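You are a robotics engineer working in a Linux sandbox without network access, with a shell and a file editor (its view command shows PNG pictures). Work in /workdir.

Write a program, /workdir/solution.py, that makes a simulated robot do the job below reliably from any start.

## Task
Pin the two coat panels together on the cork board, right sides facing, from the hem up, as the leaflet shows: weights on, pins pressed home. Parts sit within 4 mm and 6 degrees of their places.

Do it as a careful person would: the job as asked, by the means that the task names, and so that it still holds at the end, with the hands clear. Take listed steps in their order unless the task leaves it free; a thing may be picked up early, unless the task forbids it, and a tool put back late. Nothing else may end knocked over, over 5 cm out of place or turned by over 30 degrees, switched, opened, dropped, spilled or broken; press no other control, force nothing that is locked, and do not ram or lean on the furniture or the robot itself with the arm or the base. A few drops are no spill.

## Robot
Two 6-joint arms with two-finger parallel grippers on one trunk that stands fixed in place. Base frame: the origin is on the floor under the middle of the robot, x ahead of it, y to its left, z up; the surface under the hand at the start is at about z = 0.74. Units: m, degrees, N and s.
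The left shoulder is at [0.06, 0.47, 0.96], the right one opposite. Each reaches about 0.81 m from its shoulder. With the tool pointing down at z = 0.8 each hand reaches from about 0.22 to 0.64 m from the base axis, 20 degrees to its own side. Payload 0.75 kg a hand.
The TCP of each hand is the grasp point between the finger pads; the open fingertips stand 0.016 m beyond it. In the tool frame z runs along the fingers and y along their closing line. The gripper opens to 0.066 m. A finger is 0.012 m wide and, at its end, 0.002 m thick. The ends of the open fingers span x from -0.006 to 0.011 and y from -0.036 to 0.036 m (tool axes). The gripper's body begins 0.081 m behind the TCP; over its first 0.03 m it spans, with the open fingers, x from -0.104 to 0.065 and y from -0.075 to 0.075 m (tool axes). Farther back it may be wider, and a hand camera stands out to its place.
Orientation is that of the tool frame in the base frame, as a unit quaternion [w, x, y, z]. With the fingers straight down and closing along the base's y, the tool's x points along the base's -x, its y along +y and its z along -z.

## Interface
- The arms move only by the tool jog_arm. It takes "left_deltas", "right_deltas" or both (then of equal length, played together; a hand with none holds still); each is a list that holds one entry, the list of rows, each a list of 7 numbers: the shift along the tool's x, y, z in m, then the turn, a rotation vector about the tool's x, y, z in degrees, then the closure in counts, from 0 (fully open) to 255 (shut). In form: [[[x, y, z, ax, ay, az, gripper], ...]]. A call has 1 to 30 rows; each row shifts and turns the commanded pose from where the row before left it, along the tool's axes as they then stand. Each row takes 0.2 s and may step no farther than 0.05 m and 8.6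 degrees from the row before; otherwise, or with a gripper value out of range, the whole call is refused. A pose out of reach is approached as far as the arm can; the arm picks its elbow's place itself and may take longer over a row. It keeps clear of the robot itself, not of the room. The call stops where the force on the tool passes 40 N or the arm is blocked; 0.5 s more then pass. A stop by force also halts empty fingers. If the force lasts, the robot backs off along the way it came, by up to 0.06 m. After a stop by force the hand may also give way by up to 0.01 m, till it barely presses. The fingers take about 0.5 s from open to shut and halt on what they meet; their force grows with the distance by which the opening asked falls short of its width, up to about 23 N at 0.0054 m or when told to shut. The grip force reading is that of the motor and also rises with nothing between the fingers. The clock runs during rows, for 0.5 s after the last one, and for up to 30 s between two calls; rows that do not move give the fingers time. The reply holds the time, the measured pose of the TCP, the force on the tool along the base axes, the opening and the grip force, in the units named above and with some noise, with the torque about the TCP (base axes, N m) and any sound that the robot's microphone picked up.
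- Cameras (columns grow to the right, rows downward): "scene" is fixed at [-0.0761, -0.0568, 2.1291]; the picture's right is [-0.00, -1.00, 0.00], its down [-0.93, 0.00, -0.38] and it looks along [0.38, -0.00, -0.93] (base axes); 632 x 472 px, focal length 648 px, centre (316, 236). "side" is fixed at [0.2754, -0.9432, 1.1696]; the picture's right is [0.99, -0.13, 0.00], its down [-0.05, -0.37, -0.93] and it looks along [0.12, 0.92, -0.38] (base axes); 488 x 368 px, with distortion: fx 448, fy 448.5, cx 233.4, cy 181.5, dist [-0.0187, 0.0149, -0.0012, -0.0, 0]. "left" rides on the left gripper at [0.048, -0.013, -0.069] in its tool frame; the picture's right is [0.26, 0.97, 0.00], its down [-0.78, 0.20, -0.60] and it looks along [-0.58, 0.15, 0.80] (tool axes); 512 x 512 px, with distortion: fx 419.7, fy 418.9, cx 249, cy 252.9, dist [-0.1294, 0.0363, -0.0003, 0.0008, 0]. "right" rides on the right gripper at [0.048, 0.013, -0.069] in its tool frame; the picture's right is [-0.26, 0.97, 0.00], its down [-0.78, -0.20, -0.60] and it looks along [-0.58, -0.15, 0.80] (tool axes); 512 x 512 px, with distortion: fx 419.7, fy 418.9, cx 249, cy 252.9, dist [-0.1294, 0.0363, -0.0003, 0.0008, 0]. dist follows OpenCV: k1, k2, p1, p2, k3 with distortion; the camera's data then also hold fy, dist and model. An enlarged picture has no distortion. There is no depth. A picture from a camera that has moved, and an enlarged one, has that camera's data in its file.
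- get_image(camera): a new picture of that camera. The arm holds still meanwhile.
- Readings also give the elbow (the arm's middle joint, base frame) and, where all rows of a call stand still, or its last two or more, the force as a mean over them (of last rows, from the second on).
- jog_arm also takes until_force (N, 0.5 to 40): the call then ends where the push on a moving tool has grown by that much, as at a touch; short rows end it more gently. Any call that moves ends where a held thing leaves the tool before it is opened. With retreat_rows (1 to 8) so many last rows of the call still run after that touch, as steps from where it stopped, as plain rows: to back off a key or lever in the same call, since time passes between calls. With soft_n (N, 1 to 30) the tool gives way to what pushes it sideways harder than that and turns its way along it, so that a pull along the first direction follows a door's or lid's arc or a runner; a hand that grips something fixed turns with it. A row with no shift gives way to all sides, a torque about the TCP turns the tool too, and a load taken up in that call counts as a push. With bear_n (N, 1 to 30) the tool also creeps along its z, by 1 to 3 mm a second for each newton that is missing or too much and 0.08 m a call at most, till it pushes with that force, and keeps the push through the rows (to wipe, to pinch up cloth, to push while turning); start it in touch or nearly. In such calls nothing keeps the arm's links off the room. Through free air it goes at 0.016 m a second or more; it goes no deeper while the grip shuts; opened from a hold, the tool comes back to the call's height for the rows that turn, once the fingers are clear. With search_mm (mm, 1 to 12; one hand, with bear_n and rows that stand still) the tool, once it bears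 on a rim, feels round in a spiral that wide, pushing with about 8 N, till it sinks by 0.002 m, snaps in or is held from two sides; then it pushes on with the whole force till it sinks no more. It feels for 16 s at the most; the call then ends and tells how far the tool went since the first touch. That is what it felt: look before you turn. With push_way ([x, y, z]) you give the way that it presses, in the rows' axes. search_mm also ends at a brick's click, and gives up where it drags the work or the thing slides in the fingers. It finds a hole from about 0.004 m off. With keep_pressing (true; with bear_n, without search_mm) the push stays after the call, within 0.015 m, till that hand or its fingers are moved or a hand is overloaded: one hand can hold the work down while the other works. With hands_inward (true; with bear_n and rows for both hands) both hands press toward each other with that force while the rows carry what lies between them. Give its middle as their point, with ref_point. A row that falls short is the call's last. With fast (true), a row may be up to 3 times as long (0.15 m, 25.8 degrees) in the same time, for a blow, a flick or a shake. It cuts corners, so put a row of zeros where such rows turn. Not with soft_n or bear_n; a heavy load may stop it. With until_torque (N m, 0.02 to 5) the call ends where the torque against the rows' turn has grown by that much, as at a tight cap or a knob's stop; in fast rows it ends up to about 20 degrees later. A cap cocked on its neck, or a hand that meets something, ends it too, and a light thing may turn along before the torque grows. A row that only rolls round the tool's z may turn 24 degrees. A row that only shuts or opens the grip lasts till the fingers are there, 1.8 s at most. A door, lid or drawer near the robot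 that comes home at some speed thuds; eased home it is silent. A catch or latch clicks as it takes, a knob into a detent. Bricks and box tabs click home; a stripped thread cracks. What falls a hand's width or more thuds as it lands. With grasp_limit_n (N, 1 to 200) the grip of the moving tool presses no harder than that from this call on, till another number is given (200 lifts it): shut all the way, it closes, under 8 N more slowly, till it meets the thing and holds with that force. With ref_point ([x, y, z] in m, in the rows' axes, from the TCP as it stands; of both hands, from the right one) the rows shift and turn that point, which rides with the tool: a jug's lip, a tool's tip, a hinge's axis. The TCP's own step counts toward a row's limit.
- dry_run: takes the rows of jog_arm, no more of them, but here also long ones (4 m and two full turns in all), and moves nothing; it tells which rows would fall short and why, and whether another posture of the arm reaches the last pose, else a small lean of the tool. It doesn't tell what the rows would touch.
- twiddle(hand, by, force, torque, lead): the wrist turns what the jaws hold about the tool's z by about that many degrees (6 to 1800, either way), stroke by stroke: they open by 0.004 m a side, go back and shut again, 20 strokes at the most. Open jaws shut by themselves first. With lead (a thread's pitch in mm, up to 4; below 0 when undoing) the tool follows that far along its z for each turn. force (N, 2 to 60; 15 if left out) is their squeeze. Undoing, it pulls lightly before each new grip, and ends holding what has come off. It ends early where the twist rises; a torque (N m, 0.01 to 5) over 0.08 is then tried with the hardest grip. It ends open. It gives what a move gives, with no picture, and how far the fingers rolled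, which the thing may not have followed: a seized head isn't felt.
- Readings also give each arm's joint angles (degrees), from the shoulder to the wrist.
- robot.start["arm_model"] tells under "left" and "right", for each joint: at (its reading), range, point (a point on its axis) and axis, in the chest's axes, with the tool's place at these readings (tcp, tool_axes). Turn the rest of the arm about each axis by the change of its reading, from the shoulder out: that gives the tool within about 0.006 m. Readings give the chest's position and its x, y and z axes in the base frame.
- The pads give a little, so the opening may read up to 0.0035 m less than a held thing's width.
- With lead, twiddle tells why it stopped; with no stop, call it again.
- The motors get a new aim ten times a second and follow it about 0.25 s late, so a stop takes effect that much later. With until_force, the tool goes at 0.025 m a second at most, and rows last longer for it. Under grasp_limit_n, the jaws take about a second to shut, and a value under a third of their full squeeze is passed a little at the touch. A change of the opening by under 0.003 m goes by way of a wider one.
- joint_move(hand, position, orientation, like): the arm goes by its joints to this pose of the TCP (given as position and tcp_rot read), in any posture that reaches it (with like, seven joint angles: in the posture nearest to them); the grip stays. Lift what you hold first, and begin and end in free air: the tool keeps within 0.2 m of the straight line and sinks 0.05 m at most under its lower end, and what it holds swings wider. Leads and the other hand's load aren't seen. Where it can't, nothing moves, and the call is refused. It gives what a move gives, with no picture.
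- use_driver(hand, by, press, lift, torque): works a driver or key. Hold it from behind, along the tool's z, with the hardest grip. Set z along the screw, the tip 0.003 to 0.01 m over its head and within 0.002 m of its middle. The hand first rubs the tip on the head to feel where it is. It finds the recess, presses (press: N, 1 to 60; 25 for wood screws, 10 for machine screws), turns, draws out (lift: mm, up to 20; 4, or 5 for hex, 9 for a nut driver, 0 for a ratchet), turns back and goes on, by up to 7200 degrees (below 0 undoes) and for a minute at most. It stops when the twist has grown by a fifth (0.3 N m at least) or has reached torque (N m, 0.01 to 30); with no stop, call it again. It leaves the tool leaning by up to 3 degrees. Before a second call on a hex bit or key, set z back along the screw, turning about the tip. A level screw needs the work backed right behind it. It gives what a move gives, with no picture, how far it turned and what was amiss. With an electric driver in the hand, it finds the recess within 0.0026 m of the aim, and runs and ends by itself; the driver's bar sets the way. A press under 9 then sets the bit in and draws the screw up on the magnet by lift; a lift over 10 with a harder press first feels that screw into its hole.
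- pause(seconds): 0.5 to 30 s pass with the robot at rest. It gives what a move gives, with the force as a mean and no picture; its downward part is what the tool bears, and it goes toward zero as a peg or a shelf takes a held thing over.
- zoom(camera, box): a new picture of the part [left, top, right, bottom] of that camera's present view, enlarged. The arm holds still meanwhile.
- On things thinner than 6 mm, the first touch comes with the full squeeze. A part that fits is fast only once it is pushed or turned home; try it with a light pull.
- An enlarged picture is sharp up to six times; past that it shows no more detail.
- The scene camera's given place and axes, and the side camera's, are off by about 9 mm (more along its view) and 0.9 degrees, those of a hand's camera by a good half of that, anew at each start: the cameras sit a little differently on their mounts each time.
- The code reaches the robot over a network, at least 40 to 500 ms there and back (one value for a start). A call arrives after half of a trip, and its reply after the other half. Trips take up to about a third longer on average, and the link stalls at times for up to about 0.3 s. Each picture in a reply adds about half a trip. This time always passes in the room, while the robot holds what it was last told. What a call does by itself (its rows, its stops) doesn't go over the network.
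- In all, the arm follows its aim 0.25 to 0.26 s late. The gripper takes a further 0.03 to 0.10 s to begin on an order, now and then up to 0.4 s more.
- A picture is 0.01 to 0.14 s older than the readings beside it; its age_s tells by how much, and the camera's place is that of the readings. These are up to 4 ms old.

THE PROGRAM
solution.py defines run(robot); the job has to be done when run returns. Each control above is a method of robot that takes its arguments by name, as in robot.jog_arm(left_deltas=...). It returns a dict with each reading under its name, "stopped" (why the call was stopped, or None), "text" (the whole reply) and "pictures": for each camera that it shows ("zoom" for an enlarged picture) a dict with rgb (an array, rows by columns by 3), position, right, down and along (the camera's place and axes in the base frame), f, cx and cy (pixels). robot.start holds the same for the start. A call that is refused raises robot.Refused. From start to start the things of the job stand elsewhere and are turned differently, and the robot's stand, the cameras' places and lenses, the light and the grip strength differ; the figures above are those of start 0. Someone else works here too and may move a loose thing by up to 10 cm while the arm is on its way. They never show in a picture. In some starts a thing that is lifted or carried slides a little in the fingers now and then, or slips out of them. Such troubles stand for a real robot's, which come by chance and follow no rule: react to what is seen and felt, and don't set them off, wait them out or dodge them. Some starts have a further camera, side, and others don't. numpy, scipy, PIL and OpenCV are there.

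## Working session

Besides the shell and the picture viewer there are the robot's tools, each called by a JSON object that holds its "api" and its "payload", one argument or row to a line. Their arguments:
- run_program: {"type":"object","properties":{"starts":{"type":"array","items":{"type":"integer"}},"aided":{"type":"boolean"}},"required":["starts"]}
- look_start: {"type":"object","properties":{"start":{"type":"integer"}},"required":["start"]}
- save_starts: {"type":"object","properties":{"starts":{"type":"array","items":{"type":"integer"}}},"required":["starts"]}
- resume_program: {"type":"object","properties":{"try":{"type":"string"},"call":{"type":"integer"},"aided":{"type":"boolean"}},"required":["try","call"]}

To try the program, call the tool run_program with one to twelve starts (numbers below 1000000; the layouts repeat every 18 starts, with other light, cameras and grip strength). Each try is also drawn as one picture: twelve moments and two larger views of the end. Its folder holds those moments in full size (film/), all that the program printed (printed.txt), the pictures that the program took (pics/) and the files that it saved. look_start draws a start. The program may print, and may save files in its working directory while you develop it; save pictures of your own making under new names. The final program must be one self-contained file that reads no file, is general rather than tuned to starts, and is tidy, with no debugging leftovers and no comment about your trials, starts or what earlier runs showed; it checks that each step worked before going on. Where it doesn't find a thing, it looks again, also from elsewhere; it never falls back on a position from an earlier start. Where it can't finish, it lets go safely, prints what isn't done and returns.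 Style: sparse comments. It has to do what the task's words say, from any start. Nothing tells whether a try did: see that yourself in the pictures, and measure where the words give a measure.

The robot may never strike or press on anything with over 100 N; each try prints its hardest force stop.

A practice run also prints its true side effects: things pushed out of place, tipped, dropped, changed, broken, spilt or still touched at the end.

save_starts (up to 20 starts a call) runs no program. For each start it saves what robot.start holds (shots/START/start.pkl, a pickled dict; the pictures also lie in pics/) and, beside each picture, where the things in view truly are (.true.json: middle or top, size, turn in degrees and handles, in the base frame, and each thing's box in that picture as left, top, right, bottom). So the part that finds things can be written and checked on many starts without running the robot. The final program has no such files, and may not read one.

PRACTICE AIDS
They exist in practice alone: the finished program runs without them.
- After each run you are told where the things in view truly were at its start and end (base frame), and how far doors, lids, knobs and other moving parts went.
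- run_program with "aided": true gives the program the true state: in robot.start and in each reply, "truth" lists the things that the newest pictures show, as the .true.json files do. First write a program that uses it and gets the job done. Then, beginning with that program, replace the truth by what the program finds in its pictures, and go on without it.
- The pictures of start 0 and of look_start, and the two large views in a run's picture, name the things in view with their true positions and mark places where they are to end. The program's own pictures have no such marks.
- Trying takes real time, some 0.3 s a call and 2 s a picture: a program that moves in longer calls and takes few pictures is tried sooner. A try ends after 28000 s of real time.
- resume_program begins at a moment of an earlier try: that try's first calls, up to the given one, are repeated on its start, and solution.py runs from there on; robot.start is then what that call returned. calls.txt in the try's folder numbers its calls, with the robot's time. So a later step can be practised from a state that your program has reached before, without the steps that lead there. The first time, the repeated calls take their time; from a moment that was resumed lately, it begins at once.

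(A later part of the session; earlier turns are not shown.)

```bash
cd /workdir && cat src/d_vision.py src/e_room.py
```

```text
# ---------------------------------------------------------------- seeing

TEXEL = 0.0005
ON_TABLE = np.array([0.02, 0.02, 1e-5, 1e-5, 1e-5, 0.2])


def greenness(rgb):
    return (rgb[..., 1] - rgb[..., 0]) / (rgb[..., 1] + rgb[..., 0] + 10)


def plane(low, high, step, z):
    xs, ys = (np.arange(a, b + step / 2, step) for a, b in zip(low[:2], high[:2]))
    return lift(np.stack(np.meshgrid(xs, ys, indexing="ij"), -1), z)


def mosaic(views, points):
    """The colours of a raster of points as the views show them, and where any does."""
    total, weight = np.zeros(points.shape, np.float32), np.zeros(points.shape[:2], np.float32)
    step = norm(points[0, 1] - points[0, 0])
    for view in views:
        rows, columns = np.nonzero(view.shows(view.project(points[::8, ::8]), -30))
        if len(rows):
            part = tuple(slice(max(8 * i.min() - 8, 0), 8 * i.max() + 9) for i in (rows, columns))
            pixels = view.project(points[part])
            w = np.clip(np.minimum(pixels, view.size - 1 - pixels).min(-1), 0, 40) * view.clear(pixels)
            smooth = blur(view.rgb, max(0.3, 0.4 * step / view.pixel_size(points[part]).min()))
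            total[part] += sample(smooth, pixels) * w[..., None]
            weight[part] += w
    return total / np.maximum(weight, 1e-6)[..., None], weight > 0


def excerpt(views, spot, half, step=0.0004):
    """One small view of a spot, pieced together from enlarged pictures of the same camera."""
    pose = views[0].pose
    local = apply(inv(pose), spot)
    rgb, seen = mosaic(views, apply(pose, plane(local - half, local + half, step, local[2]).transpose(1, 0, 2)))
    cx, cy = (half - local[:2]) / step + 0.5
    view = View(dict(zip(("right", "down", "along", "position"), pose[:3].T), rgb=rgb, f=local[2] / step, cx=cx, cy=cy))
    view.mask = seen.astype(np.float32)
    return view


def detail(rgb, mask, limit):
    """Fine contrast, free of lighting, within a mask."""
    mask = cv2.erode(mask.astype(np.uint8), np.ones((5, 5))).astype(np.float32)
    level = np.log(rgb.mean(2) + 8) * mask
    fine, coarse = (blur(level, s) / (blur(mask, s) + 1e-4) for s in (0.8, 4))
    return np.clip(fine - coarse, -limit, limit) * mask, mask


class Pattern:
    """A flat texture whose patches can be found again in pictures."""

    def __init__(self, texture, cells, green):
        self.texture, self.green = texture, green
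        self.cells = np.array([(i, j) for i in cells[0] for j in cells[1]])
        self.places = lift(self.cells * TEXEL)

    def match(self, view, pose, reach, least=0.45, half=16):
        """The patches that were found, and their pixels."""
        world = apply(pose, lift(self.cells * TEXEL))
        steepness = np.maximum(unit(view.pose[:3, 3] - world)[:, 2], 1e-3)
        chosen = np.nonzero(view.clear(view.project(world)) & (view.pixel_size(world) / steepness < 0.0016))[0]
        found, places, r = [], [], int(reach / TEXEL)
        if len(chosen):
            low, high = self.cells[chosen].min(0) - r - half, self.cells[chosen].max(0) + r + half
            rgb, mask = mosaic([view], apply(pose, plane(low * TEXEL, high * TEXEL, TEXEL, 0)))
            if self.green:
                mask &= greenness(blur(rgb, 1.5)) > 0.025
            image, mask = detail(rgb, mask, 0.06 if self.green else 0.25)
            for k in chosen:
                (i, j), (a, b) = self.cells[k] - low, self.cells[k] + np.array(self.texture.shape) // 2
                if mask[i - half:i + half, j - half:j + half].mean() < 0.75:
                    continue
                score = cv2.matchTemplate(image[i - r - half:i + r + half + 1, j - r - half:j + r + half + 1],
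                                          self.texture[a - half:a + half + 1, b - half:b + half + 1],
                                          cv2.TM_CCOEFF_NORMED)
                u, v = np.unravel_index(score.argmax(), score.shape)
                if score[u, v] > least and 0 < min(u, v) and max(u, v) < 2 * r:
                    found.append(k)
                    places.append(self.cells[k] - r + peaks(np.array([score[:, v], score[u]]))[0])
        return np.array(found, int), view.project(apply(pose, lift(np.reshape(places, (-1, 2)) * TEXEL)))


def grid_pattern():
    n, (a, b) = round(GRID / TEXEL), np.round(MAT[2] / TEXEL).astype(int)
    lines = np.zeros((2 * a + 1, 2 * b + 1), np.float32)
    lines[n:-n:n, n:-n] = lines[n:-n, n:-n:n] = 1
    return Pattern(blur(lines, 1) - blur(lines, 4), (range(n - a, a, n), range(n - b, b, n)), True)


def cork_pattern(views, board):
    rgb, seen = mosaic(views, apply(board, plane(BOARD[0], BOARD[2], TEXEL, 0)))
    return Pattern(detail(rgb, seen, 0.25)[0], (range(-260, 313, 38), range(-170, 171, 34)), False)


def camera_from(sightings, guess, prior, sigma):
    """A camera's pose from (view, points, pixels); also the inlier count and covariance."""
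    def residuals(x):
        return np.concatenate([(v.project(p, twisted(prior, x)) - px).ravel() for v, p, px in sightings]) / 0.4

    x, misfit, covariance = fit(residuals, twist_between(prior, guess), sigma)
    return twisted(prior, x), int((norm(misfit.reshape(-1, 2)) < 3).sum()), covariance


def consistent(view, points, pixels):
    """Which matches on one plane agree with each other."""
    if len(points) < 8:
        return np.zeros(len(points), bool)
    seen = view.ground(pixels, points[0, 2])
    inliers = cv2.findHomography(points[:, :2] * 1000, seen[:, :2] * 1000, cv2.RANSAC, 1.0)[1]
    return np.zeros(len(points), bool) if inliers is None else inliers.ravel() > 0


def find_shape(likeness, points, polygon, yaws, border=0.008):
    """Best (score, pose) of a polygon on a raster that is 1 on the thing and 0 off it."""
    step = norm(points[0, 1] - points[0, 0])
    n = int((norm(polygon).max() + border) / step) + 2
    padded = cv2.copyMakeBorder(likeness.astype(np.float32), n, n, n, n, cv2.BORDER_CONSTANT, value=0)
    best = -1, None
    for yaw in yaws:
        shape = np.zeros((2 * n + 1, 2 * n + 1), np.float32)
        corners = (polygon @ rot(Z, yaw)[:2, :2].T / step + n)[:, ::-1]
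        cv2.fillPoly(shape, [np.round(corners * 16).astype(np.int32)], 1, shift=4)
        ring = cv2.dilate(shape, np.ones((3, 3)), iterations=int(border / step)) - shape
        score = cv2.matchTemplate(padded, shape / shape.sum() - 0.6 * ring / ring.sum(), cv2.TM_CCORR)
        at = np.unravel_index(score.argmax(), score.shape)
        if score[at] > best[0]:
            best = score[at], frame(points[at], rot(Z, yaw))
    return best


def edges(view, points, normals, tangents, reach):
    """Going outward across an outline: the first clear edge's pixel, its normal, and if there is one."""
    middle = view.project(points)
    along = view.project(points + tangents) - middle
    across = unit(np.c_[along[:, 1], -along[:, 0]])
    scale = ((view.project(points + 1e-4 * normals) - middle) * across).sum(1) / 1e-4
    across *= np.sign(scale)[:, None]
    span = np.maximum(abs(scale) * reach, 2.5)
    steps = np.arange(-np.ceil(span.max()) - 2, np.ceil(span.max()) + 2.1, 0.5)
    lines = middle[:, None] + across[:, None] * steps[:, None]
    colours = np.mean([sample(view.soft, lines + k * along[:, None]) for k in np.linspace(-1, 1, 7)], 0)
    strength = norm(np.gradient(colours, axis=1)) * 2 / (colours.mean(2) + 40)
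    strength[abs(steps) > span[:, None] + 1] = 0
    inner = strength[:, 1:-1]
    crest = (inner >= strength[:, :-2]) & (inner > strength[:, 2:]) & (abs(steps[1:-1]) <= span[:, None])
    crest &= inner > np.maximum(0.4 * (inner * crest).max(1, keepdims=True), 0.035)
    first = crest.argmax(1)
    offset = steps[first] + 0.5 * peaks(strength[np.arange(len(first))[:, None], first[:, None] + np.arange(3)])[0]
    pixels = middle + across * offset[:, None]
    return pixels, across, crest.any(1) & view.clear(pixels)


def trace(views, outline, pose, sigma, reaches, prior=None):
    """Fits a thing's outline to the edges in the views, with doubts sigma along its own axes.

    Returns the pose, the share of the visible outline that fits, and the doubts that remain.
    """
    prior = pose if prior is None else prior
    x = twist_between(np.eye(4), inv(prior) @ pose)
    share, covariance = 0.0, np.diag(np.square(sigma))
    for reach in reaches:
        found, visible = [], 0
        for view in views:
            points, normals, tangents, slack = outline(apply(inv(pose), view.pose[:3, 3]), reach, pose)
            keep = view.clear(view.project(apply(pose, points)))
            if keep.sum() > 2:
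                world, turn = apply(pose, points[keep]), pose[:3, :3].T
                pixels, across, good = edges(view, world, normals[keep] @ turn, tangents[keep] @ turn, reach)
                noise = np.hypot(0.3, slack[keep] / view.pixel_size(world))
                found.append((view, points[keep][good], pixels[good], (across / noise[:, None])[good]))
                visible += keep.sum()
        if sum(len(f[1]) for f in found) < 8:
            return pose, 0.0, np.asarray(sigma)

        def residuals(t):
            at = prior @ twisted(np.eye(4), t)
            return np.concatenate([((v.project(apply(at, p)) - px) * n).sum(1) for v, p, px, n in found])

        x, misfit, covariance = fit(residuals, x, sigma, rounds=5)
        pose, share = prior @ twisted(np.eye(4), x), (abs(misfit) < 2.5).sum() / visible
    return pose, share, np.sqrt(np.diag(covariance))


def retrace(views, outline, poses, sigma, enough=0.8):
    """Traces from one guess after another, ever more widely, till the outline fits: (pose, share)."""
    best = poses[0], 0.0
    for reaches in (mm(1.5, 1), mm(3, 1.5, 1), mm(6, 3, 1.5, 1)):
        for guess in poses:
            pose, share, _ = trace(views, outline, guess, sigma, reaches)
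            if share > best[1] + 0.03:
                best = pose, share
            if share > enough:
                return trace(views, outline, pose, sigma, mm(1), guess)[:2]
    return best


def board_outline(eye, reach, pose):
    points, normals = walk(BOARD, 0.008)
    slack = np.where(((eye - points) * normals).sum(1) > 0, 0.002, 0.0004)
    if reach < 0.0045:
        dots, inward = rims(DOTS, 0.0049, 12)
        points, normals, slack = np.r_[points, dots], np.r_[normals, -inward], np.r_[slack, [0.00015] * len(dots)]
    return points, normals, np.cross(Z, normals) * np.clip(4 * slack, 0, 0.003)[:, None], slack


class Panel:
    def __init__(self, name, polygon, face_down):
        self.name, self.polygon, self.face_down = name, polygon, face_down
        self.seat = frame(Z * THICK * (face_down + 0.5))
        self.pose = None
        self.cover = None
        moments = cv2.moments((polygon * 1000).astype(np.float32))
        self.centre = mm(moments["m10"], moments["m01"], 0) / moments["m00"]

    def outline(self, eye, reach, pose):
        points, normals = walk(self.polygon, 0.004)
        top = np.sign(eye[2]) * THICK / 2
        wall = np.clip((unit(eye - points) * normals).sum(1), 0, 1)
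        points[:, 2] = np.where(wall > 0, 0, top)
        slack = 0.00025 + wall * THICK / 2
        if reach < 0.0025:
            rim, inward = rims(HOLES, HOLE_RADIUS, 12)
            points, normals = np.r_[points, lift(rim, top)], np.r_[normals, inward]
            slack = np.r_[slack, [0.0001] * len(rim)]
        keep = np.ones(len(points), bool)
        if self.cover is not None and self.cover.pose is not None:
            keep = outside(self.cover.polygon, apply(inv(self.cover.pose) @ pose, points)) > reach + 0.001
        tangents = np.cross(Z, normals) * np.where(slack > 0.0002, 0.0018, 0.0003)[:, None]
        return points[keep], normals[keep], tangents[keep], slack[keep]

    def corners(self, margin=0.0):
        points, normals = walk(self.polygon, 0.01)
        return apply(self.pose, points + margin * normals)

    def sides(self, x):
        """Where the two long edges are at this distance along the panel."""
        return np.array([np.interp(x, *edge.T) for edge in
                         (self.polygon[:len(SEAM_EDGE)], self.polygon[len(SEAM_EDGE):][::-1])])

    def boxes(self):
        cuts = np.linspace(self.polygon[:, 0].min(), self.polygon[:, 0].max(), 9)
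        return [box(self.pose, (a, min(self.sides(a)[0], self.sides(b)[0]), -THICK / 2),
                    (b, max(self.sides(a)[1], self.sides(b)[1]), THICK / 2)) for a, b in zip(cuts, cuts[1:])]

    def grasps(self, side, depth):
        """Ways to hold the panel by its edges from one side: (cost, place, width, tool pose)."""
        flip = np.eye(3) if side > 0 else rot(X, 180)
        for x in np.arange(-0.08, 0.061, 0.02):
            edges = self.sides(x)
            slopes = np.degrees(np.arctan((self.sides(x + 0.005) - self.sides(x - 0.005)) / 0.01))
            if np.ptp(edges) < FULL_OPENING - 0.006:
                for turn in (0, 180):
                    for tilt in (-36, -20, 0, 20, 32, 42, 50):
                        rotation = lean(side * slopes.mean() + turn, tilt)
                        tool = frame(rotation=flip) @ reaching(flip @ (x, edges.mean(), 0), rotation, depth)
                        cost = ((x - self.centre[0]) / 0.06) ** 2 + (np.ptp(slopes) / 15) ** 2 + (tilt / 60) ** 2
                        yield cost, x, np.ptp(edges), tool


class Overhead:
    """The fixed camera, set against the mat."""

    def __init__(self, rig):
        self.rig = rig
        self.lens = View(rig.robot.start["pictures"]["scene"])
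        self.grid = grid_pattern()
        self.arms = []

    def picture(self, box=None):
        view = self.rig.picture("scene", box)
        view.pose = self.lens.pose
        view.hidden = [piece for arm in self.arms for piece in arm.silhouettes()]
        return view

    def look(self, points, times=5.0):
        """Enlarged pictures that together show all the points."""
        pixels = self.lens.project(np.reshape(points, (-1, 3)))
        pixels, size = pixels[self.lens.shows(pixels)], self.lens.size / times - 8

        def strips(part, axis):
            if not len(part):
                return []
            along = part[:, axis] - part[:, axis].min()
            index = (along * (along.max() // size[axis] + 1) / (along.max() + 1e-6)).astype(int)
            return [part[index == k] for k in np.unique(index)]

        tiles = min(([tile for strip in strips(pixels, a) for tile in strips(strip, 1 - a)] for a in (0, 1)), key=len)
        return [self.picture(zoom_box(self.lens, np.r_[tile - 4, tile + 4], self.lens.size[0] / 6)) for tile in tiles]

    def find_mat(self):
        """Sets the camera against the mat; returns the mat's pose in the base frame and close views."""
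        view = self.rig.picture("scene")
        points = plane((0.05, -0.85), (1.0, 0.85), 0.005, MAT_ABOVE_FLOOR)
        green = (greenness(mosaic([view], points)[0]) > 0.04).astype(np.uint8)
        green = cv2.morphologyEx(cv2.morphologyEx(green, cv2.MORPH_OPEN, np.ones((3, 3))),
                                 cv2.MORPH_CLOSE, np.ones((9, 9)))
        score, mat = find_shape(green, points, MAT, np.arange(-30, 30.1, 1), 0.016)
        if score < 0.3:
            raise Failure("the mat is not in sight")
        rim, normals = walk(MAT, 0.008)
        outline = rim, -normals, 0.003 * np.cross(Z, normals), np.full(len(rim), 0.002)
        view.soft = np.dstack([100 * np.clip(greenness(view.soft) / 0.08, 0, 1)] * 3)
        sloping = trace([view], lambda *_: outline, mat, [0.02] * 6, (0.02, 0.01, 0.006))[0]
        self.lens.pose = prior = inv(sloping) @ view.given
        views, grid = self.look(plane(*WORK_AREA, 0.005, 0), 4.0), self.grid
        for reach in (0.008, 0.004, 0.002):
            matches = [(v, *grid.match(v, np.eye(4), reach, 0.35, 18)) for v in views]
            self.lens.pose, count, _ = camera_from([(v, grid.places[k], px) for v, k, px in matches],
                                                   self.lens.pose, prior, [0.02] * 6)
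            for v in views:
                v.pose = self.lens.pose
        found = np.concatenate([k for _, k, _ in matches])
        log('mat', count, len(found), show(inv(prior) @ self.lens.pose))  # DBG
        if count < max(80, 0.75 * len(found)):
            raise Failure("the mat's grid is not clear")
        # The printed lines are not quite evenly spaced.
        off = np.concatenate([v.ground(px, 0) for v, _, px in matches]) - grid.places[found]
        for axis in (0, 1):
            for line in np.unique(grid.cells[:, axis]):
                on = (grid.cells[found, axis] == line) & (norm(off) < 0.001)
                if on.sum() > 2:
                    grid.places[grid.cells[:, axis] == line, axis] += np.median(off[on, axis])
        mat = view.given @ inv(self.lens.pose)
        return frame(lift(mat[:3, 3], MAT_ABOVE_FLOOR), rot(Z, heading(mat[:, 0]))), views


def find_board(views):
    points = plane(MAT[0] - 0.12, MAT[2] + 0.12, 0.004, CORK)
    rgb = mosaic(views, points)[0]
    cork = (greenness(rgb) < -0.09) & (rgb[..., 2] < 0.8 * rgb[..., 1])
    return find_shape(cork, points, BOARD, np.arange(-60, 61, 2))[1]


def find_panel(views, panel):
    """Rough poses of a panel, either way up, best first."""
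    coarse = plane(*WORK_AREA, 0.003, CORK)
    rgb = mosaic(views, coarse)[0]
    white = np.percentile(rgb[(abs(coarse[..., :2]) < MAT[2]).all(-1)], 98.5, axis=0)
    options = []
    for flip, colour in zip((np.eye(3), rot(X, 180)), (drab, pale) if panel.face_down else (pale, drab)):
        cloth = np.maximum(panel.polygon, (HEM_BAND if colour is pale else -1, -1)) @ flip[:2, :2]
        pose = find_shape(colour(rgb / white), coarse, cloth, np.arange(0, 360, 3))[1]
        corners = apply(pose, lift(cloth))
        fine = plane(corners.min(0) - 0.03, corners.max(0) + 0.03, 0.001, CORK)
        score, pose = find_shape(colour(blur(mosaic(views, fine)[0], 1) / white), fine, cloth,
                                 heading(pose[:, 0]) + np.arange(-3, 3.1, 0.5), 0.004)
        options.append((-score, pose @ frame(rotation=flip)))
    return [pose for _, pose in ranked(options)]


def pale(rgb):
    return np.clip((rgb[..., 2] - 0.6) / 0.25, 0, 1)


def drab(rgb):
    return (abs(greenness(rgb) + 0.03) < 0.05) & (rgb[..., 1] > 0.3) & (rgb[..., 2] < 0.62)


# ---------------------------------------------------------------- obstacles

def box(pose, low, high, rounding=0.0):
    low, high = np.array(low, float), np.array(high, float)
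    return inv(pose @ frame((low + high) / 2)), (high - low) / 2 - rounding, rounding


def slab(pose, polygon, top, bottom=-0.1):
    return box(pose, [*polygon.min(0)[:2], bottom], [*polygon.max(0)[:2], top])


class Room:
    """Rounded boxes to keep clear of."""

    def __init__(self, boxes):
        self.poses, self.halves, self.roundings = (np.array(part) for part in zip(*boxes))

    def gaps(self, points):
        beyond = abs(np.einsum("bij,pj->pbi", self.poses[:, :3, :3], points) + self.poses[:, :3, 3]) - self.halves
        return (norm(np.maximum(beyond, 0)) + np.minimum(beyond.max(-1), 0) - self.roundings).min(1)

    def gap(self, points):
        return self.gaps(points).min()

    def cast(self, points, ways):
        """How far rays go before they meet a box."""
        local = np.einsum("bij,pj->pbi", self.poses[:, :3, :3], points) + self.poses[:, :3, 3]
        way = np.einsum("bij,pj->pbi", self.poses[:, :3, :3], np.atleast_2d(ways)) + 1e-9
        size = (self.halves + self.roundings[:, None]) * np.sign(way)
        enter, leave = np.maximum((-size - local) / way, 0).max(-1), ((size - local) / way).min(-1)
        return np.where(enter < leave, enter, np.inf).min(1)

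    def floor(self, points):
        """The height of what lies under each point."""
        return np.maximum(0.05 - self.cast(lift(points, 0.05), -Z), TABLE)

    def resting(self, panel, pose):
        """The pose that a panel takes when it sinks on what is under it."""
        x = np.arange(-0.138, 0.145, 0.005)
        inside = np.concatenate([np.c_[x, np.array([k, 1 - k]) @ panel.sides(x)] for k in (0.08, 0.36, 0.64, 0.92)])
        points, middle = apply(pose, lift(inside)), apply(pose, panel.centre)
        a, b, height = linprog(Z, -lift(points - middle, 1.0), -self.floor(points), bounds=(-0.5, 0.5)).x
        normal = unit(np.array([-a, -b, 1])) * np.sign(pose[2, 2])
        return placing(panel.centre, lift(middle, height + THICK / 2), swing(pose[:3, 2], normal) @ pose[:3, :3])


def furniture(board, stand):
    here = np.eye(4)
    boxes = [slab(here, 3 * MAT, TABLE), slab(here, MAT, 0), slab(here, BLOCK, BLOCK_TOP),
             slab(here, LEAFLET, 0.28), slab(here, rectangle(0.22, 0.6, 0.3, 0.8), 0.1),
             slab(stand, rectangle(-0.5, BENCH_EDGE, -2, 2), BENCH_TOP, -1),
             slab(board, BOARD, 0), slab(board, RAIL, RAIL_TOP)]
    boxes += [slab(here, rest, REST_TOP) for rest in RESTS]
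    return boxes + [slab(board, circle(stop, STOP_RADIUS), RAIL_TOP) for stop in STOPS]


def crowding(room, pose, opening, rise=0.03 * Z):
    """Grows as the hand comes near things on its way to a pose; infinite if it would hit them."""
    fingers, body = (apply(pose, points) for points in hand_points(opening))
    above = fingers[:, 2] - fingers[:, 2].min()
    near = room.gaps(fingers)
    wanted = np.minimum(0.004, above + 0.0005)
    way = min(room.gap(fingers + unit(rise) * up) for up in (0.004, 0.009, 0.016))
    lack = max((wanted - near).max(), 0.003 - way, (0.012 - room.gap(np.r_[body, body + rise])) / 3, 0)
    return np.inf if lack > 0.0033 or near.min() < -0.0006 else (lack / 0.002) ** 2
```

```bash
cd /workdir && cat src/e_turned.py src/f_job.py
```

```text
# ---------------------------------------------------------------- pins and weights

DRAWS = np.r_[np.zeros((1, 6)), np.random.default_rng(0).normal(size=(400, 6)) * np.linspace(0.2, 1.2, 400)[:, None]]
ROUGH, SHARP, FINE = mm(1.2, 0.8, 0.5, 0.35), mm(0.5, 0.4, 0.35, 0.35), mm(0.35, 0.25, 0.2, 0.15)
IN_HAND = np.array([0.002, 0.0004, 0.002, 0.02, 0.08, 0])
IN_HOLE = np.array([0.0005, 0.0005, 0.003, 0.04, 0.04, 0])


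class Turned:
    """A thing that is round about its z axis. The profile runs from foot to top, as (radius, z)."""

    profile, creases, width = None, (), None

    def __init__(self, colour, pose=None):
        self.colour, self.pose = colour, pose
        self.name = f"{colour} {type(self).__name__.lower()}"
        self.body = self.profile[self.profile[:, 0] > 0.002]
        self.radius = self.body[:, 0].max()
        self.surface = np.concatenate([lift(circle((0, 0), r), z) for r, z in self.body])

    def contour(self, eye):
        """The edges that are seen from a point: places, outward normals and tangents."""
        steps = np.diff(self.profile, axis=0)
        faces, parts = unit(steps)[:, ::-1] * (1, -1), []
        for k, (r, z) in enumerate(self.profile[1:-1], 1):
            out = lift(circle((0, 0), 1, int(r / 0.00013)))
            points = r * out + z * Z
            a, b = (n[0] * out + n[1] * Z for n in faces[k - 1:k + 1])
            below, above = (((eye - points) * n).sum(1, keepdims=True) for n in (a, b))
            rim = np.stack([points, unit(a * abs(above) + b * abs(below)), np.cross(Z, out)], 1)
            parts.append(rim[((below * above < 0) | (k in self.creases) & (below > 0))[:, 0]])
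        for start, step, face in zip(self.profile, steps, faces):
            r, z = (start + np.outer(np.arange(0.0004, norm(step), 0.0008), unit(step))).T[..., None]
            cosine = (r - face[1] / max(face[0], 1e-6) * (eye[2] - z)) / max(norm(eye[:2]), 1e-6)
            for side in (-1, 1):
                bearing = np.arctan2(eye[1], eye[0]) + side * np.arccos(np.clip(cosine, -1, 1))
                out = np.cos(bearing) * X + np.sin(bearing) * Y
                flank = np.stack([r * out + z * Z, face[0] * out + face[1] * Z, unit(step[0] * out + step[1] * Z)], 1)
                parts.append(flank[abs(cosine[:, 0]) < 1])
        points, normals, tangents = np.concatenate(parts).transpose(1, 0, 2)
        rays = (points + 0.0002 * normals)[:, None] + unit(eye - points)[:, None] * np.arange(0, 0.035, 0.001)[:, None]
        seen = (norm(rays[..., :2]) > np.interp(rays[..., 2], *self.profile.T[::-1])).all(1)
        return points[seen], normals[seen], tangents[seen]

    def match(self, view, room, pose, twists, width):
        """For small changes of a pose: how well the contour lies on edges and the colour within it.

        Also the number of the contour's points in view.
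        """
        eye = view.pose[:3, 3]
        rim, _, tangents = self.contour(apply(inv(pose), eye))
        points = np.r_[rim, 0.75 * self.surface[::2]]
        world = apply(pose, points)
        keep = view.clear(view.project(world)) & (room.cast(world + 0.001 * Z, unit(eye - world)) > 0.05)
        count = keep[:len(rim)].sum()
        if count < 10 or count == keep.sum():
            return np.zeros(len(twists)), np.zeros(len(twists)), 0
        points, pixels = points[keep], view.project(world[keep])
        along = view.project(apply(pose, (rim + 1e-4 * tangents)[keep[:len(rim)]])) - pixels[:count]
        slopes = [view.project(apply(pose @ twisted(np.eye(4), 1e-5 * e), points)) - pixels for e in np.eye(6)]
        pixels = pixels + np.tensordot(twists * 1e5, slopes, 1)
        field = view.grain(width / view.pixel_size(pose[:3, 3]))
        return (-np.tensordot(sample(field, pixels[:, :count]), doubled(along)) / count,
                self.likeness(sample(view.soft, pixels[:, count:])).mean(1), count)

    def snap(self, views, room, pose, sigma, widths):
        """The (evidence, pose) that fits best round a pose, with doubts sigma along its own axes."""
        prior, x, sigma = pose, np.zeros(6), np.maximum(sigma, 1e-6)
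        spread, evidence = sigma, 0
        for width in widths:
            twists = DRAWS * spread
            doubt = 0.006 * (((x + twists) / sigma) ** 2).sum(1)
            total = sum(0.0008 * count * (fitting + 0.4 * coloured - 0.7 - doubt) - 1e-6 * doubt
                        for fitting, coloured, count in (self.match(view, room, pose, twists, width) for view in views))
            x, evidence = x + twists[total.argmax()], total.max()
            pose = prior @ twisted(np.eye(4), x)
            spread = np.minimum(sigma, width * np.repeat([1, 0.6 / self.radius], 3))
        return evidence, pose

    def refine(self, views, room, pose, sigma, tilts=(0,)):
        """The pose that fits best, searched for from several beginnings."""
        starts = [(self.snap(views, room, pose @ frame(rotation=rot(Y, tilt)), sigma, widths), tilt)
                  for tilt in tilts for widths in (ROUGH, SHARP)]
        log('   starts', np.array([s[0][0] for s in starts]) * 1000)  # DBG
        (_, pose), _ = max(starts, key=lambda start: start[0][0] - 0.0003 * abs(start[1]))
        return self.snap(views, room, pose, np.minimum(sigma, np.repeat([0.0007, 0.04], 3)), FINE)[1]

    def shown(self, view, room, pose, edged=0.33, tinted=0.0):
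        """Whether a view bears out that the thing has this pose."""
        fitting, coloured, count = self.match(view, room, pose, DRAWS * np.repeat([0.0004, 0], 3), 0.00035)
        log('   shown', self.name, fitting.max(), coloured[fitting.argmax()], count, show(pose), pose[:3, 2])  # DBG
        return count > 25 and fitting.max() > edged and coloured[fitting.argmax()] >= tinted

    def spots(self, rgb, points):
        """Places on a raster that have the thing's colour and edges all round them."""
        r = self.radius / norm(points[0, 1] - points[0, 0])
        strength, n, enclosed = norm(grain(rgb, 1.0)), int(2 * r), 1
        for way in circle((0, 0), r, 8):
            ray = np.zeros((2 * n + 1, 2 * n + 1), np.uint8)
            cv2.line(ray, *(np.round(n + k * way).astype(int).tolist() for k in (0.6, 1.9)), 1)
            enclosed = np.minimum(enclosed, cv2.dilate(strength, ray))
        score = blur(enclosed * self.likeness(rgb), 0.6 * r)
        tops = (score == ndimage.maximum_filter(score, int(3 * r))) & (score > 0.15)
        return points[tops][np.argsort(-score[tops])]

    def settle(self, view, room, spot, ray, widths=ROUGH):
        """The best (evidence, pose) of all the ways that the thing may rest on a line through a spot."""
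        found, results = [], []
        for level in np.unique(room.floor(np.r_[[spot[:2]], circle(spot, 0.015)]).round(3)):
            for rotation, height, sigma in self.stances():
                guess = frame(spot + ray * (level + height - spot[2]) / ray[2], rotation)
                found.append((*self.snap([view], room, guess, sigma, widths[:2]), sigma, level))
        for _, pose, sigma, level in sorted(found, key=lambda f: -f[0])[:12]:
            evidence, pose = self.snap([view], room, pose, sigma * np.repeat([0.5, 1], 3), widths[1:])
            sunk = max(-room.gap(apply(pose, self.surface)) - 0.0015, 0)
            afloat = np.mean(room.floor(circle(pose[:3, 3], 0.5 * self.radius)) < level - 0.003)
            results.append((evidence - 4 * sunk - 0.004 * afloat - 0.008 * (pose[2, 2] < -0.7), pose))
        return max(results, key=lambda result: result[0])

    def search(self, views, room, points, taken):
        """The poses of all such things on a raster, clearest first, but for those at places taken."""
        eye, results, found = views[0].pose[:3, 3], [], []
        for spot in self.spots(mosaic(views, points)[0], points):
            free = norm(np.cross(unit(spot - eye), taken - spot)).min() > self.radius
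            if free and len(results) < 16 and room.floor([spot])[0] < 0.04:
                view = excerpt(views, spot, 0.018 + self.radius)
                results.append((*self.settle(view, room, spot, spot - eye), view))
        for evidence, pose, view in sorted(results, key=lambda result: -result[0]):
            apart = all(norm((pose - other)[:3, 3]) > 1.8 * self.radius for other in found)
            if evidence > 0.012 and apart and self.shown(view, room, pose, 0.42, 0.55):
                log('   seen', evidence * 1000)  # DBG
                found.append(pose)
        return found

    def grasp(self, cost, tilt, back, height, tighter=0.0):
        """A way to hold the thing by its flanks: (cost, width, tool pose on it)."""
        return cost, self.width - tighter, placing(TIP - back * Z, height * Z, lean(0, tilt))

    def boxes(self):
        r, (low, high) = self.radius, self.body[[0, -1], 1]
        return [box(self.pose @ frame(rotation=rot(Z, yaw)), (-0.94 * r, -0.39 * r, low), (0.94 * r, 0.39 * r, high))
                for yaw in (0, 45, 90, 135)]


class Pin(Turned):
    profile = mm((0, -19), (0.6, -16.6), (0.6, -8.501), (5.95, -8.5), (5.95, -6.3), (4.8, -5), (4.8, 5.6),
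                 (5.95, 7), (5.95, 8.4), (5.2, 9), (0, 9.001))
    width, point, foot = 0.011, -0.019 * Z, -0.009 * Z
    slants = (90, 0.0055), (55, 0.012), (45, 0.0145), (35, 0.0165), (25, 0.018)
    lying, standing = np.array([0.003, 0, 0.003, 0, 0.12, 0]), np.array([0.003, 0.003, 0, 0.04, 0.04, 0])

    def stances(self):
        for yaw in range(0, 360, 20):
            yield rot(Z, yaw) @ rot(X, 90), 0.0055, self.lying
        for turn in (0, 180):
            yield rot(X, turn), 0.009, self.standing

    def grasps(self, final):
        """Ways to hold a pin: for setting it, with the hand's camera on the needle's side, or else any."""
        for tilt in (38, 44, 49, 54, 57) if final else (-130, -110, -90, -70, -50, 50, 70, 90, 110, 130):
            shallow = (0.0044 - 0.005 * abs(np.cos(np.radians(tilt)))) / abs(np.sin(np.radians(tilt)))
            cost = ((tilt - 49) / 12) ** 2 if final else ((abs(tilt) - 90) / 50) ** 2
            yield self.grasp(cost, tilt, shallow, 0.0005)
            if final:
                yield self.grasp(cost + 0.7, tilt, shallow, 0.0035)
            elif abs(abs(tilt) - 90) < 30:
                for height in mm(-5.5, 5.5):
                    yield self.grasp(cost + 2, tilt, shallow - 0.0015, height, 0.0025)
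        for aside, turn in () if final else product(mm(-4, 0, 4), (0, 180)):
            yield 2.5, 0.017, placing(TIP, (aside, 0.0015, 0), rot(X, 90) @ rot(Z, turn))

    def likeness(self, rgb):
        r, g, b = np.moveaxis(rgb, -1, 0)
        red = (greenness(rgb) < -0.07) & (r - g > 2.5 * (g - b))
        return red if self.colour == "red" else ~red & (greenness(rgb) < 0.025) & (b > 0.68 * r)


class Weight(Turned):
    profile = mm((0, -14.001), (15.5, -14), (15.7, -1.8), (14, -0.5), (7, 1), (7, 12), (9, 15), (6, 19), (0, 19.001))
    creases, width, foot = (6, 7), 0.032, -0.014 * Z

    def stances(self):
        yield np.eye(3), 0.014, np.array([0.003, 0.003, 0, 0, 0, 0])
        for (tilt, height), yaw in product(((25, 0.011), (104, 0.012)), range(0, 360, 30)):
            yield rot(Z, yaw) @ rot(X, tilt), height, np.array([0.003, 0.003, 0.001, 0.07, 0.07, 0])

    def grasps(self, final):
        for tilt in (-40, -20, 0, 20, 32, 42, 52):
            yield self.grasp((tilt / 50) ** 2, tilt, 0.004, -0.004)

    def likeness(self, rgb):
        return (rgb[..., 2] < 0.55 * rgb[..., 1]) & (greenness(rgb) > -0.25)


# ---------------------------------------------------------------- the job

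RISE, HOVER = 0.04 * Z, 0.02 * Z
SLACK = 0.007
OVERRUN = mm(-2, -1, 0)
TUCKED = np.array([-5, 100])
# The stages of setting a pin: the height aimed at, the force, and the height that it must get under.
STROKE = np.c_[mm(13, 4.5, 2, 0, -1.5, -2, -2), (0, 0.5, 3, 5, 7, 10, 14), mm(20, 9.3, 7.3, 5, 4.5, 4.5, 4.5)]
LEVER = 0, 0.25, 0.5, 0.7, 0.8, 0.88, 0.94, 1


def lead_in(tool):
    """From where the hand comes to grip, so that its camera sees the thing ahead of the fingers."""
    return tool[:3, :3] @ mm(-4, 0, -28) + 0.01 * Z


class Job:
    def __init__(self, robot):
        self.rig = Rig(robot)
        self.left, self.right = self.arms = [Arm(self.rig, name) for name in ("left", "right")]
        self.overhead = Overhead(self.rig)
        self.wide, self.narrow = self.panels = Panel("wide panel", WIDE, False), Panel("narrow panel", NARROW, True)
        self.wide.cover = self.narrow
        self.board = self.cork = None
        self.loose, self.placed = [], []
        self.shunned = []
        self.snapped, self.unsure = None, False

    def park(self, arm):
        q = np.array([arm.side * 58, -12, 112, 0, 70, 0.0])
        if abs(arm.q - q).max() > 5:
            self.travel(arm, q) if self.board is not None else arm.jump(q)

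    def things(self):
        return [thing for thing in (*self.panels, *self.loose, *self.placed) if thing.pose is not None]

    def on_board(self, things):
        return [thing for thing in things if outside(BOARD, apply(inv(self.board), thing.pose[:3, 3])) < 0]

    def room(self, *ignored):
        boxes = [box for thing in self.things() if thing not in ignored for box in thing.boxes()]
        return Room(furniture(self.board, self.right.base) + boxes)

    def travel(self, arm, goal, *ignored):
        """Goes to a posture, by way of higher ones if need be."""
        room, points = self.room(*ignored), np.concatenate([*hand_points(arm.opening), arm.load])
        if room.gap(apply(arm.pose, points)) < 0.028:
            arm.glide(shifted(arm.pose, 0.025 * Z))
        start = arm.q

        def gaps(a, b):
            return [room.gap(apply(arm.pose_at(q), points)) for q in np.linspace(a, b, 3 + int(abs(a - b).max() / 4))]

        for part in (0, 0.15, 0.3, 0.5, 0.8):
            via = [q + part * np.r_[0, TUCKED - q[1:3], 0, 0, 0] for q in (start, goal)]
            across = gaps(*via)
            if min(across) > (0.02 if part else min(0.02, 0.8 * across[0], 0.8 * across[-1])):
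                break
        for q in via * bool(part) + [goal]:
            arm.jump(q)

    def approach(self, arm, pose, *ignored, rise=RISE):
        self.travel(arm, *cheapest([arm.access(pose, rise)], f"get there with the {arm.name} hand"), *ignored)

    def only(self, arm=None):
        """Parks the arms, but for this one."""
        for other in self.arms:
            if other is not arm:
                self.park(other)

    def survey(self):
        self.board = self.wide.pose = self.narrow.pose = None
        self.loose = []
        self.only()
        mat, views = self.overhead.find_mat()
        for arm in self.arms:
            arm.stand = inv(mat) @ arm.shoulder
        self.overhead.arms = self.arms
        self.look_round(views)

    def look_round(self, views):
        self.locate_board(views)
        if not all(arm.fixes for arm in self.arms):
            self.cork = cork_pattern(views, self.board)
        self.loose = []
        for panel in self.panels[::-1]:
            self.locate_panel(views, panel)
        self.find_loose(views, WORK_AREA)

    def locate_board(self, views):
        """Finds the board; where the kit has slid, the working frame goes along. Returns how far it slid."""
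        for guess in (self.board, None):
            pose, share, _ = trace(views, board_outline, find_board(views) if guess is None else guess,
                                   ON_TABLE, mm(8, 4, 1.5)[guess is not None:])
            log('board', share, show(pose))  # DBG
            if share > 0.6:
                self.board = pose if self.board is None else self.board
                back = self.board @ inv(pose)
                for view in (self.overhead.lens, *views):
                    view.pose = back @ view.pose
                for arm in self.arms:
                    arm.stand = twisted(back @ arm.base, -arm.errors[:6])
                return norm(apply(pose, DOTS) - apply(self.board, DOTS)).max()
        raise Failure("the cork board is not in sight")

    def fix(self, arm):
        """Finds the hand camera's true pose from the cork and the mat, and recalibrates."""
        view, grid = arm.photo(), self.overhead.grid
        prior, sigma = view.pose, [0.03] * 3 + [0.1] * 3
        if arm.doubt_at(arm.q) > 0.002:
            found, pixels = self.cork.match(view, self.board, 0.045)
            points = apply(self.board, self.cork.places[found])
            good = consistent(view, points, pixels)
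            if good.sum() < 10:
                return False
            view.pose = camera_from([(view, points[good], pixels[good])], prior, prior, sigma)[0]
        for reach in (0.006, 0.002):
            (a, on_cork), (b, on_mat) = self.cork.match(view, self.board, reach), grid.match(view, np.eye(4), reach, 0.4, 18)
            sightings = [(view, apply(self.board, self.cork.places[a]), on_cork), (view, grid.places[b], on_mat)]
            view.pose, count, covariance = camera_from(sightings, view.pose, prior, sigma)
        log('fix', arm.name, arm.q.round(), len(a), len(b), count, 'doubt', round(arm.doubt_at(arm.q) * 1000, 1), 'surprise', show(inv(prior) @ view.pose))  # DBG
        if count < max(12, 0.6 * (len(a) + len(b))):
            return False
        arm.calibrate(arm.q, view.pose, covariance)
        return True

    def viewpoints(self, arm, targets):
        """Postures in which the hand camera looks at one of the targets from well above."""
        options = []
        for target in targets:
            for yaw in range(-135, 136, 45):
                for tilt in (-30, 0, 30):
                    for bank in (-25, 0, 25):
                        turn = lean(arm.bearing(target) + yaw, tilt) @ rot(X, bank)
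                        ray = turn @ arm.gaze
                        pose = placing(arm.mount[:3, 3], target + ray * 0.17 / ray[2], turn)
                        q = arm.solve(pose)
                        if q is not None and ray[2] < -0.55 and abs(q[3]) < 75:
                            hand = apply(pose, np.concatenate(hand_points(FULL_OPENING)))
                            if hand[:, 2].min() > 0.075 and abs(hand[:, 0]).max() < 0.22:
                                options.append(q)
        return options

    def calibrate(self, arm):
        self.only(arm)
        over_cork = self.viewpoints(arm, apply(self.board, mm((-70, 20 * arm.side, 0), (50, 20 * arm.side, 0))))
        over_mat = self.viewpoints(arm, [(x, arm.side * y, 0) for x in (-0.07, 0.07) for y in (0.25, 0.34)])
        for options, count in ((over_cork, 5), (over_cork + over_mat, 9)):
            for _ in range(2 * count):
                if len(arm.fixes) < count and options:
                    if arm.fixes:
                        k = np.argmax([arm.doubt_at(q) for q in options])
                    else:
                        k = np.argmin([abs(q[3]) + abs(q[5]) + abs(q[1] + q[2] + q[4] - 180) for q in options])
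                    arm.jump(options.pop(k))
                    self.fix(arm)
        self.only()
        if self.locate_board(self.overhead.look(apply(self.board, DOTS))) > 0.001 or len(arm.fixes) < 6:
            arm.forget()
            raise Failure(f"the {arm.name} hand's camera could not be set against the board")
```

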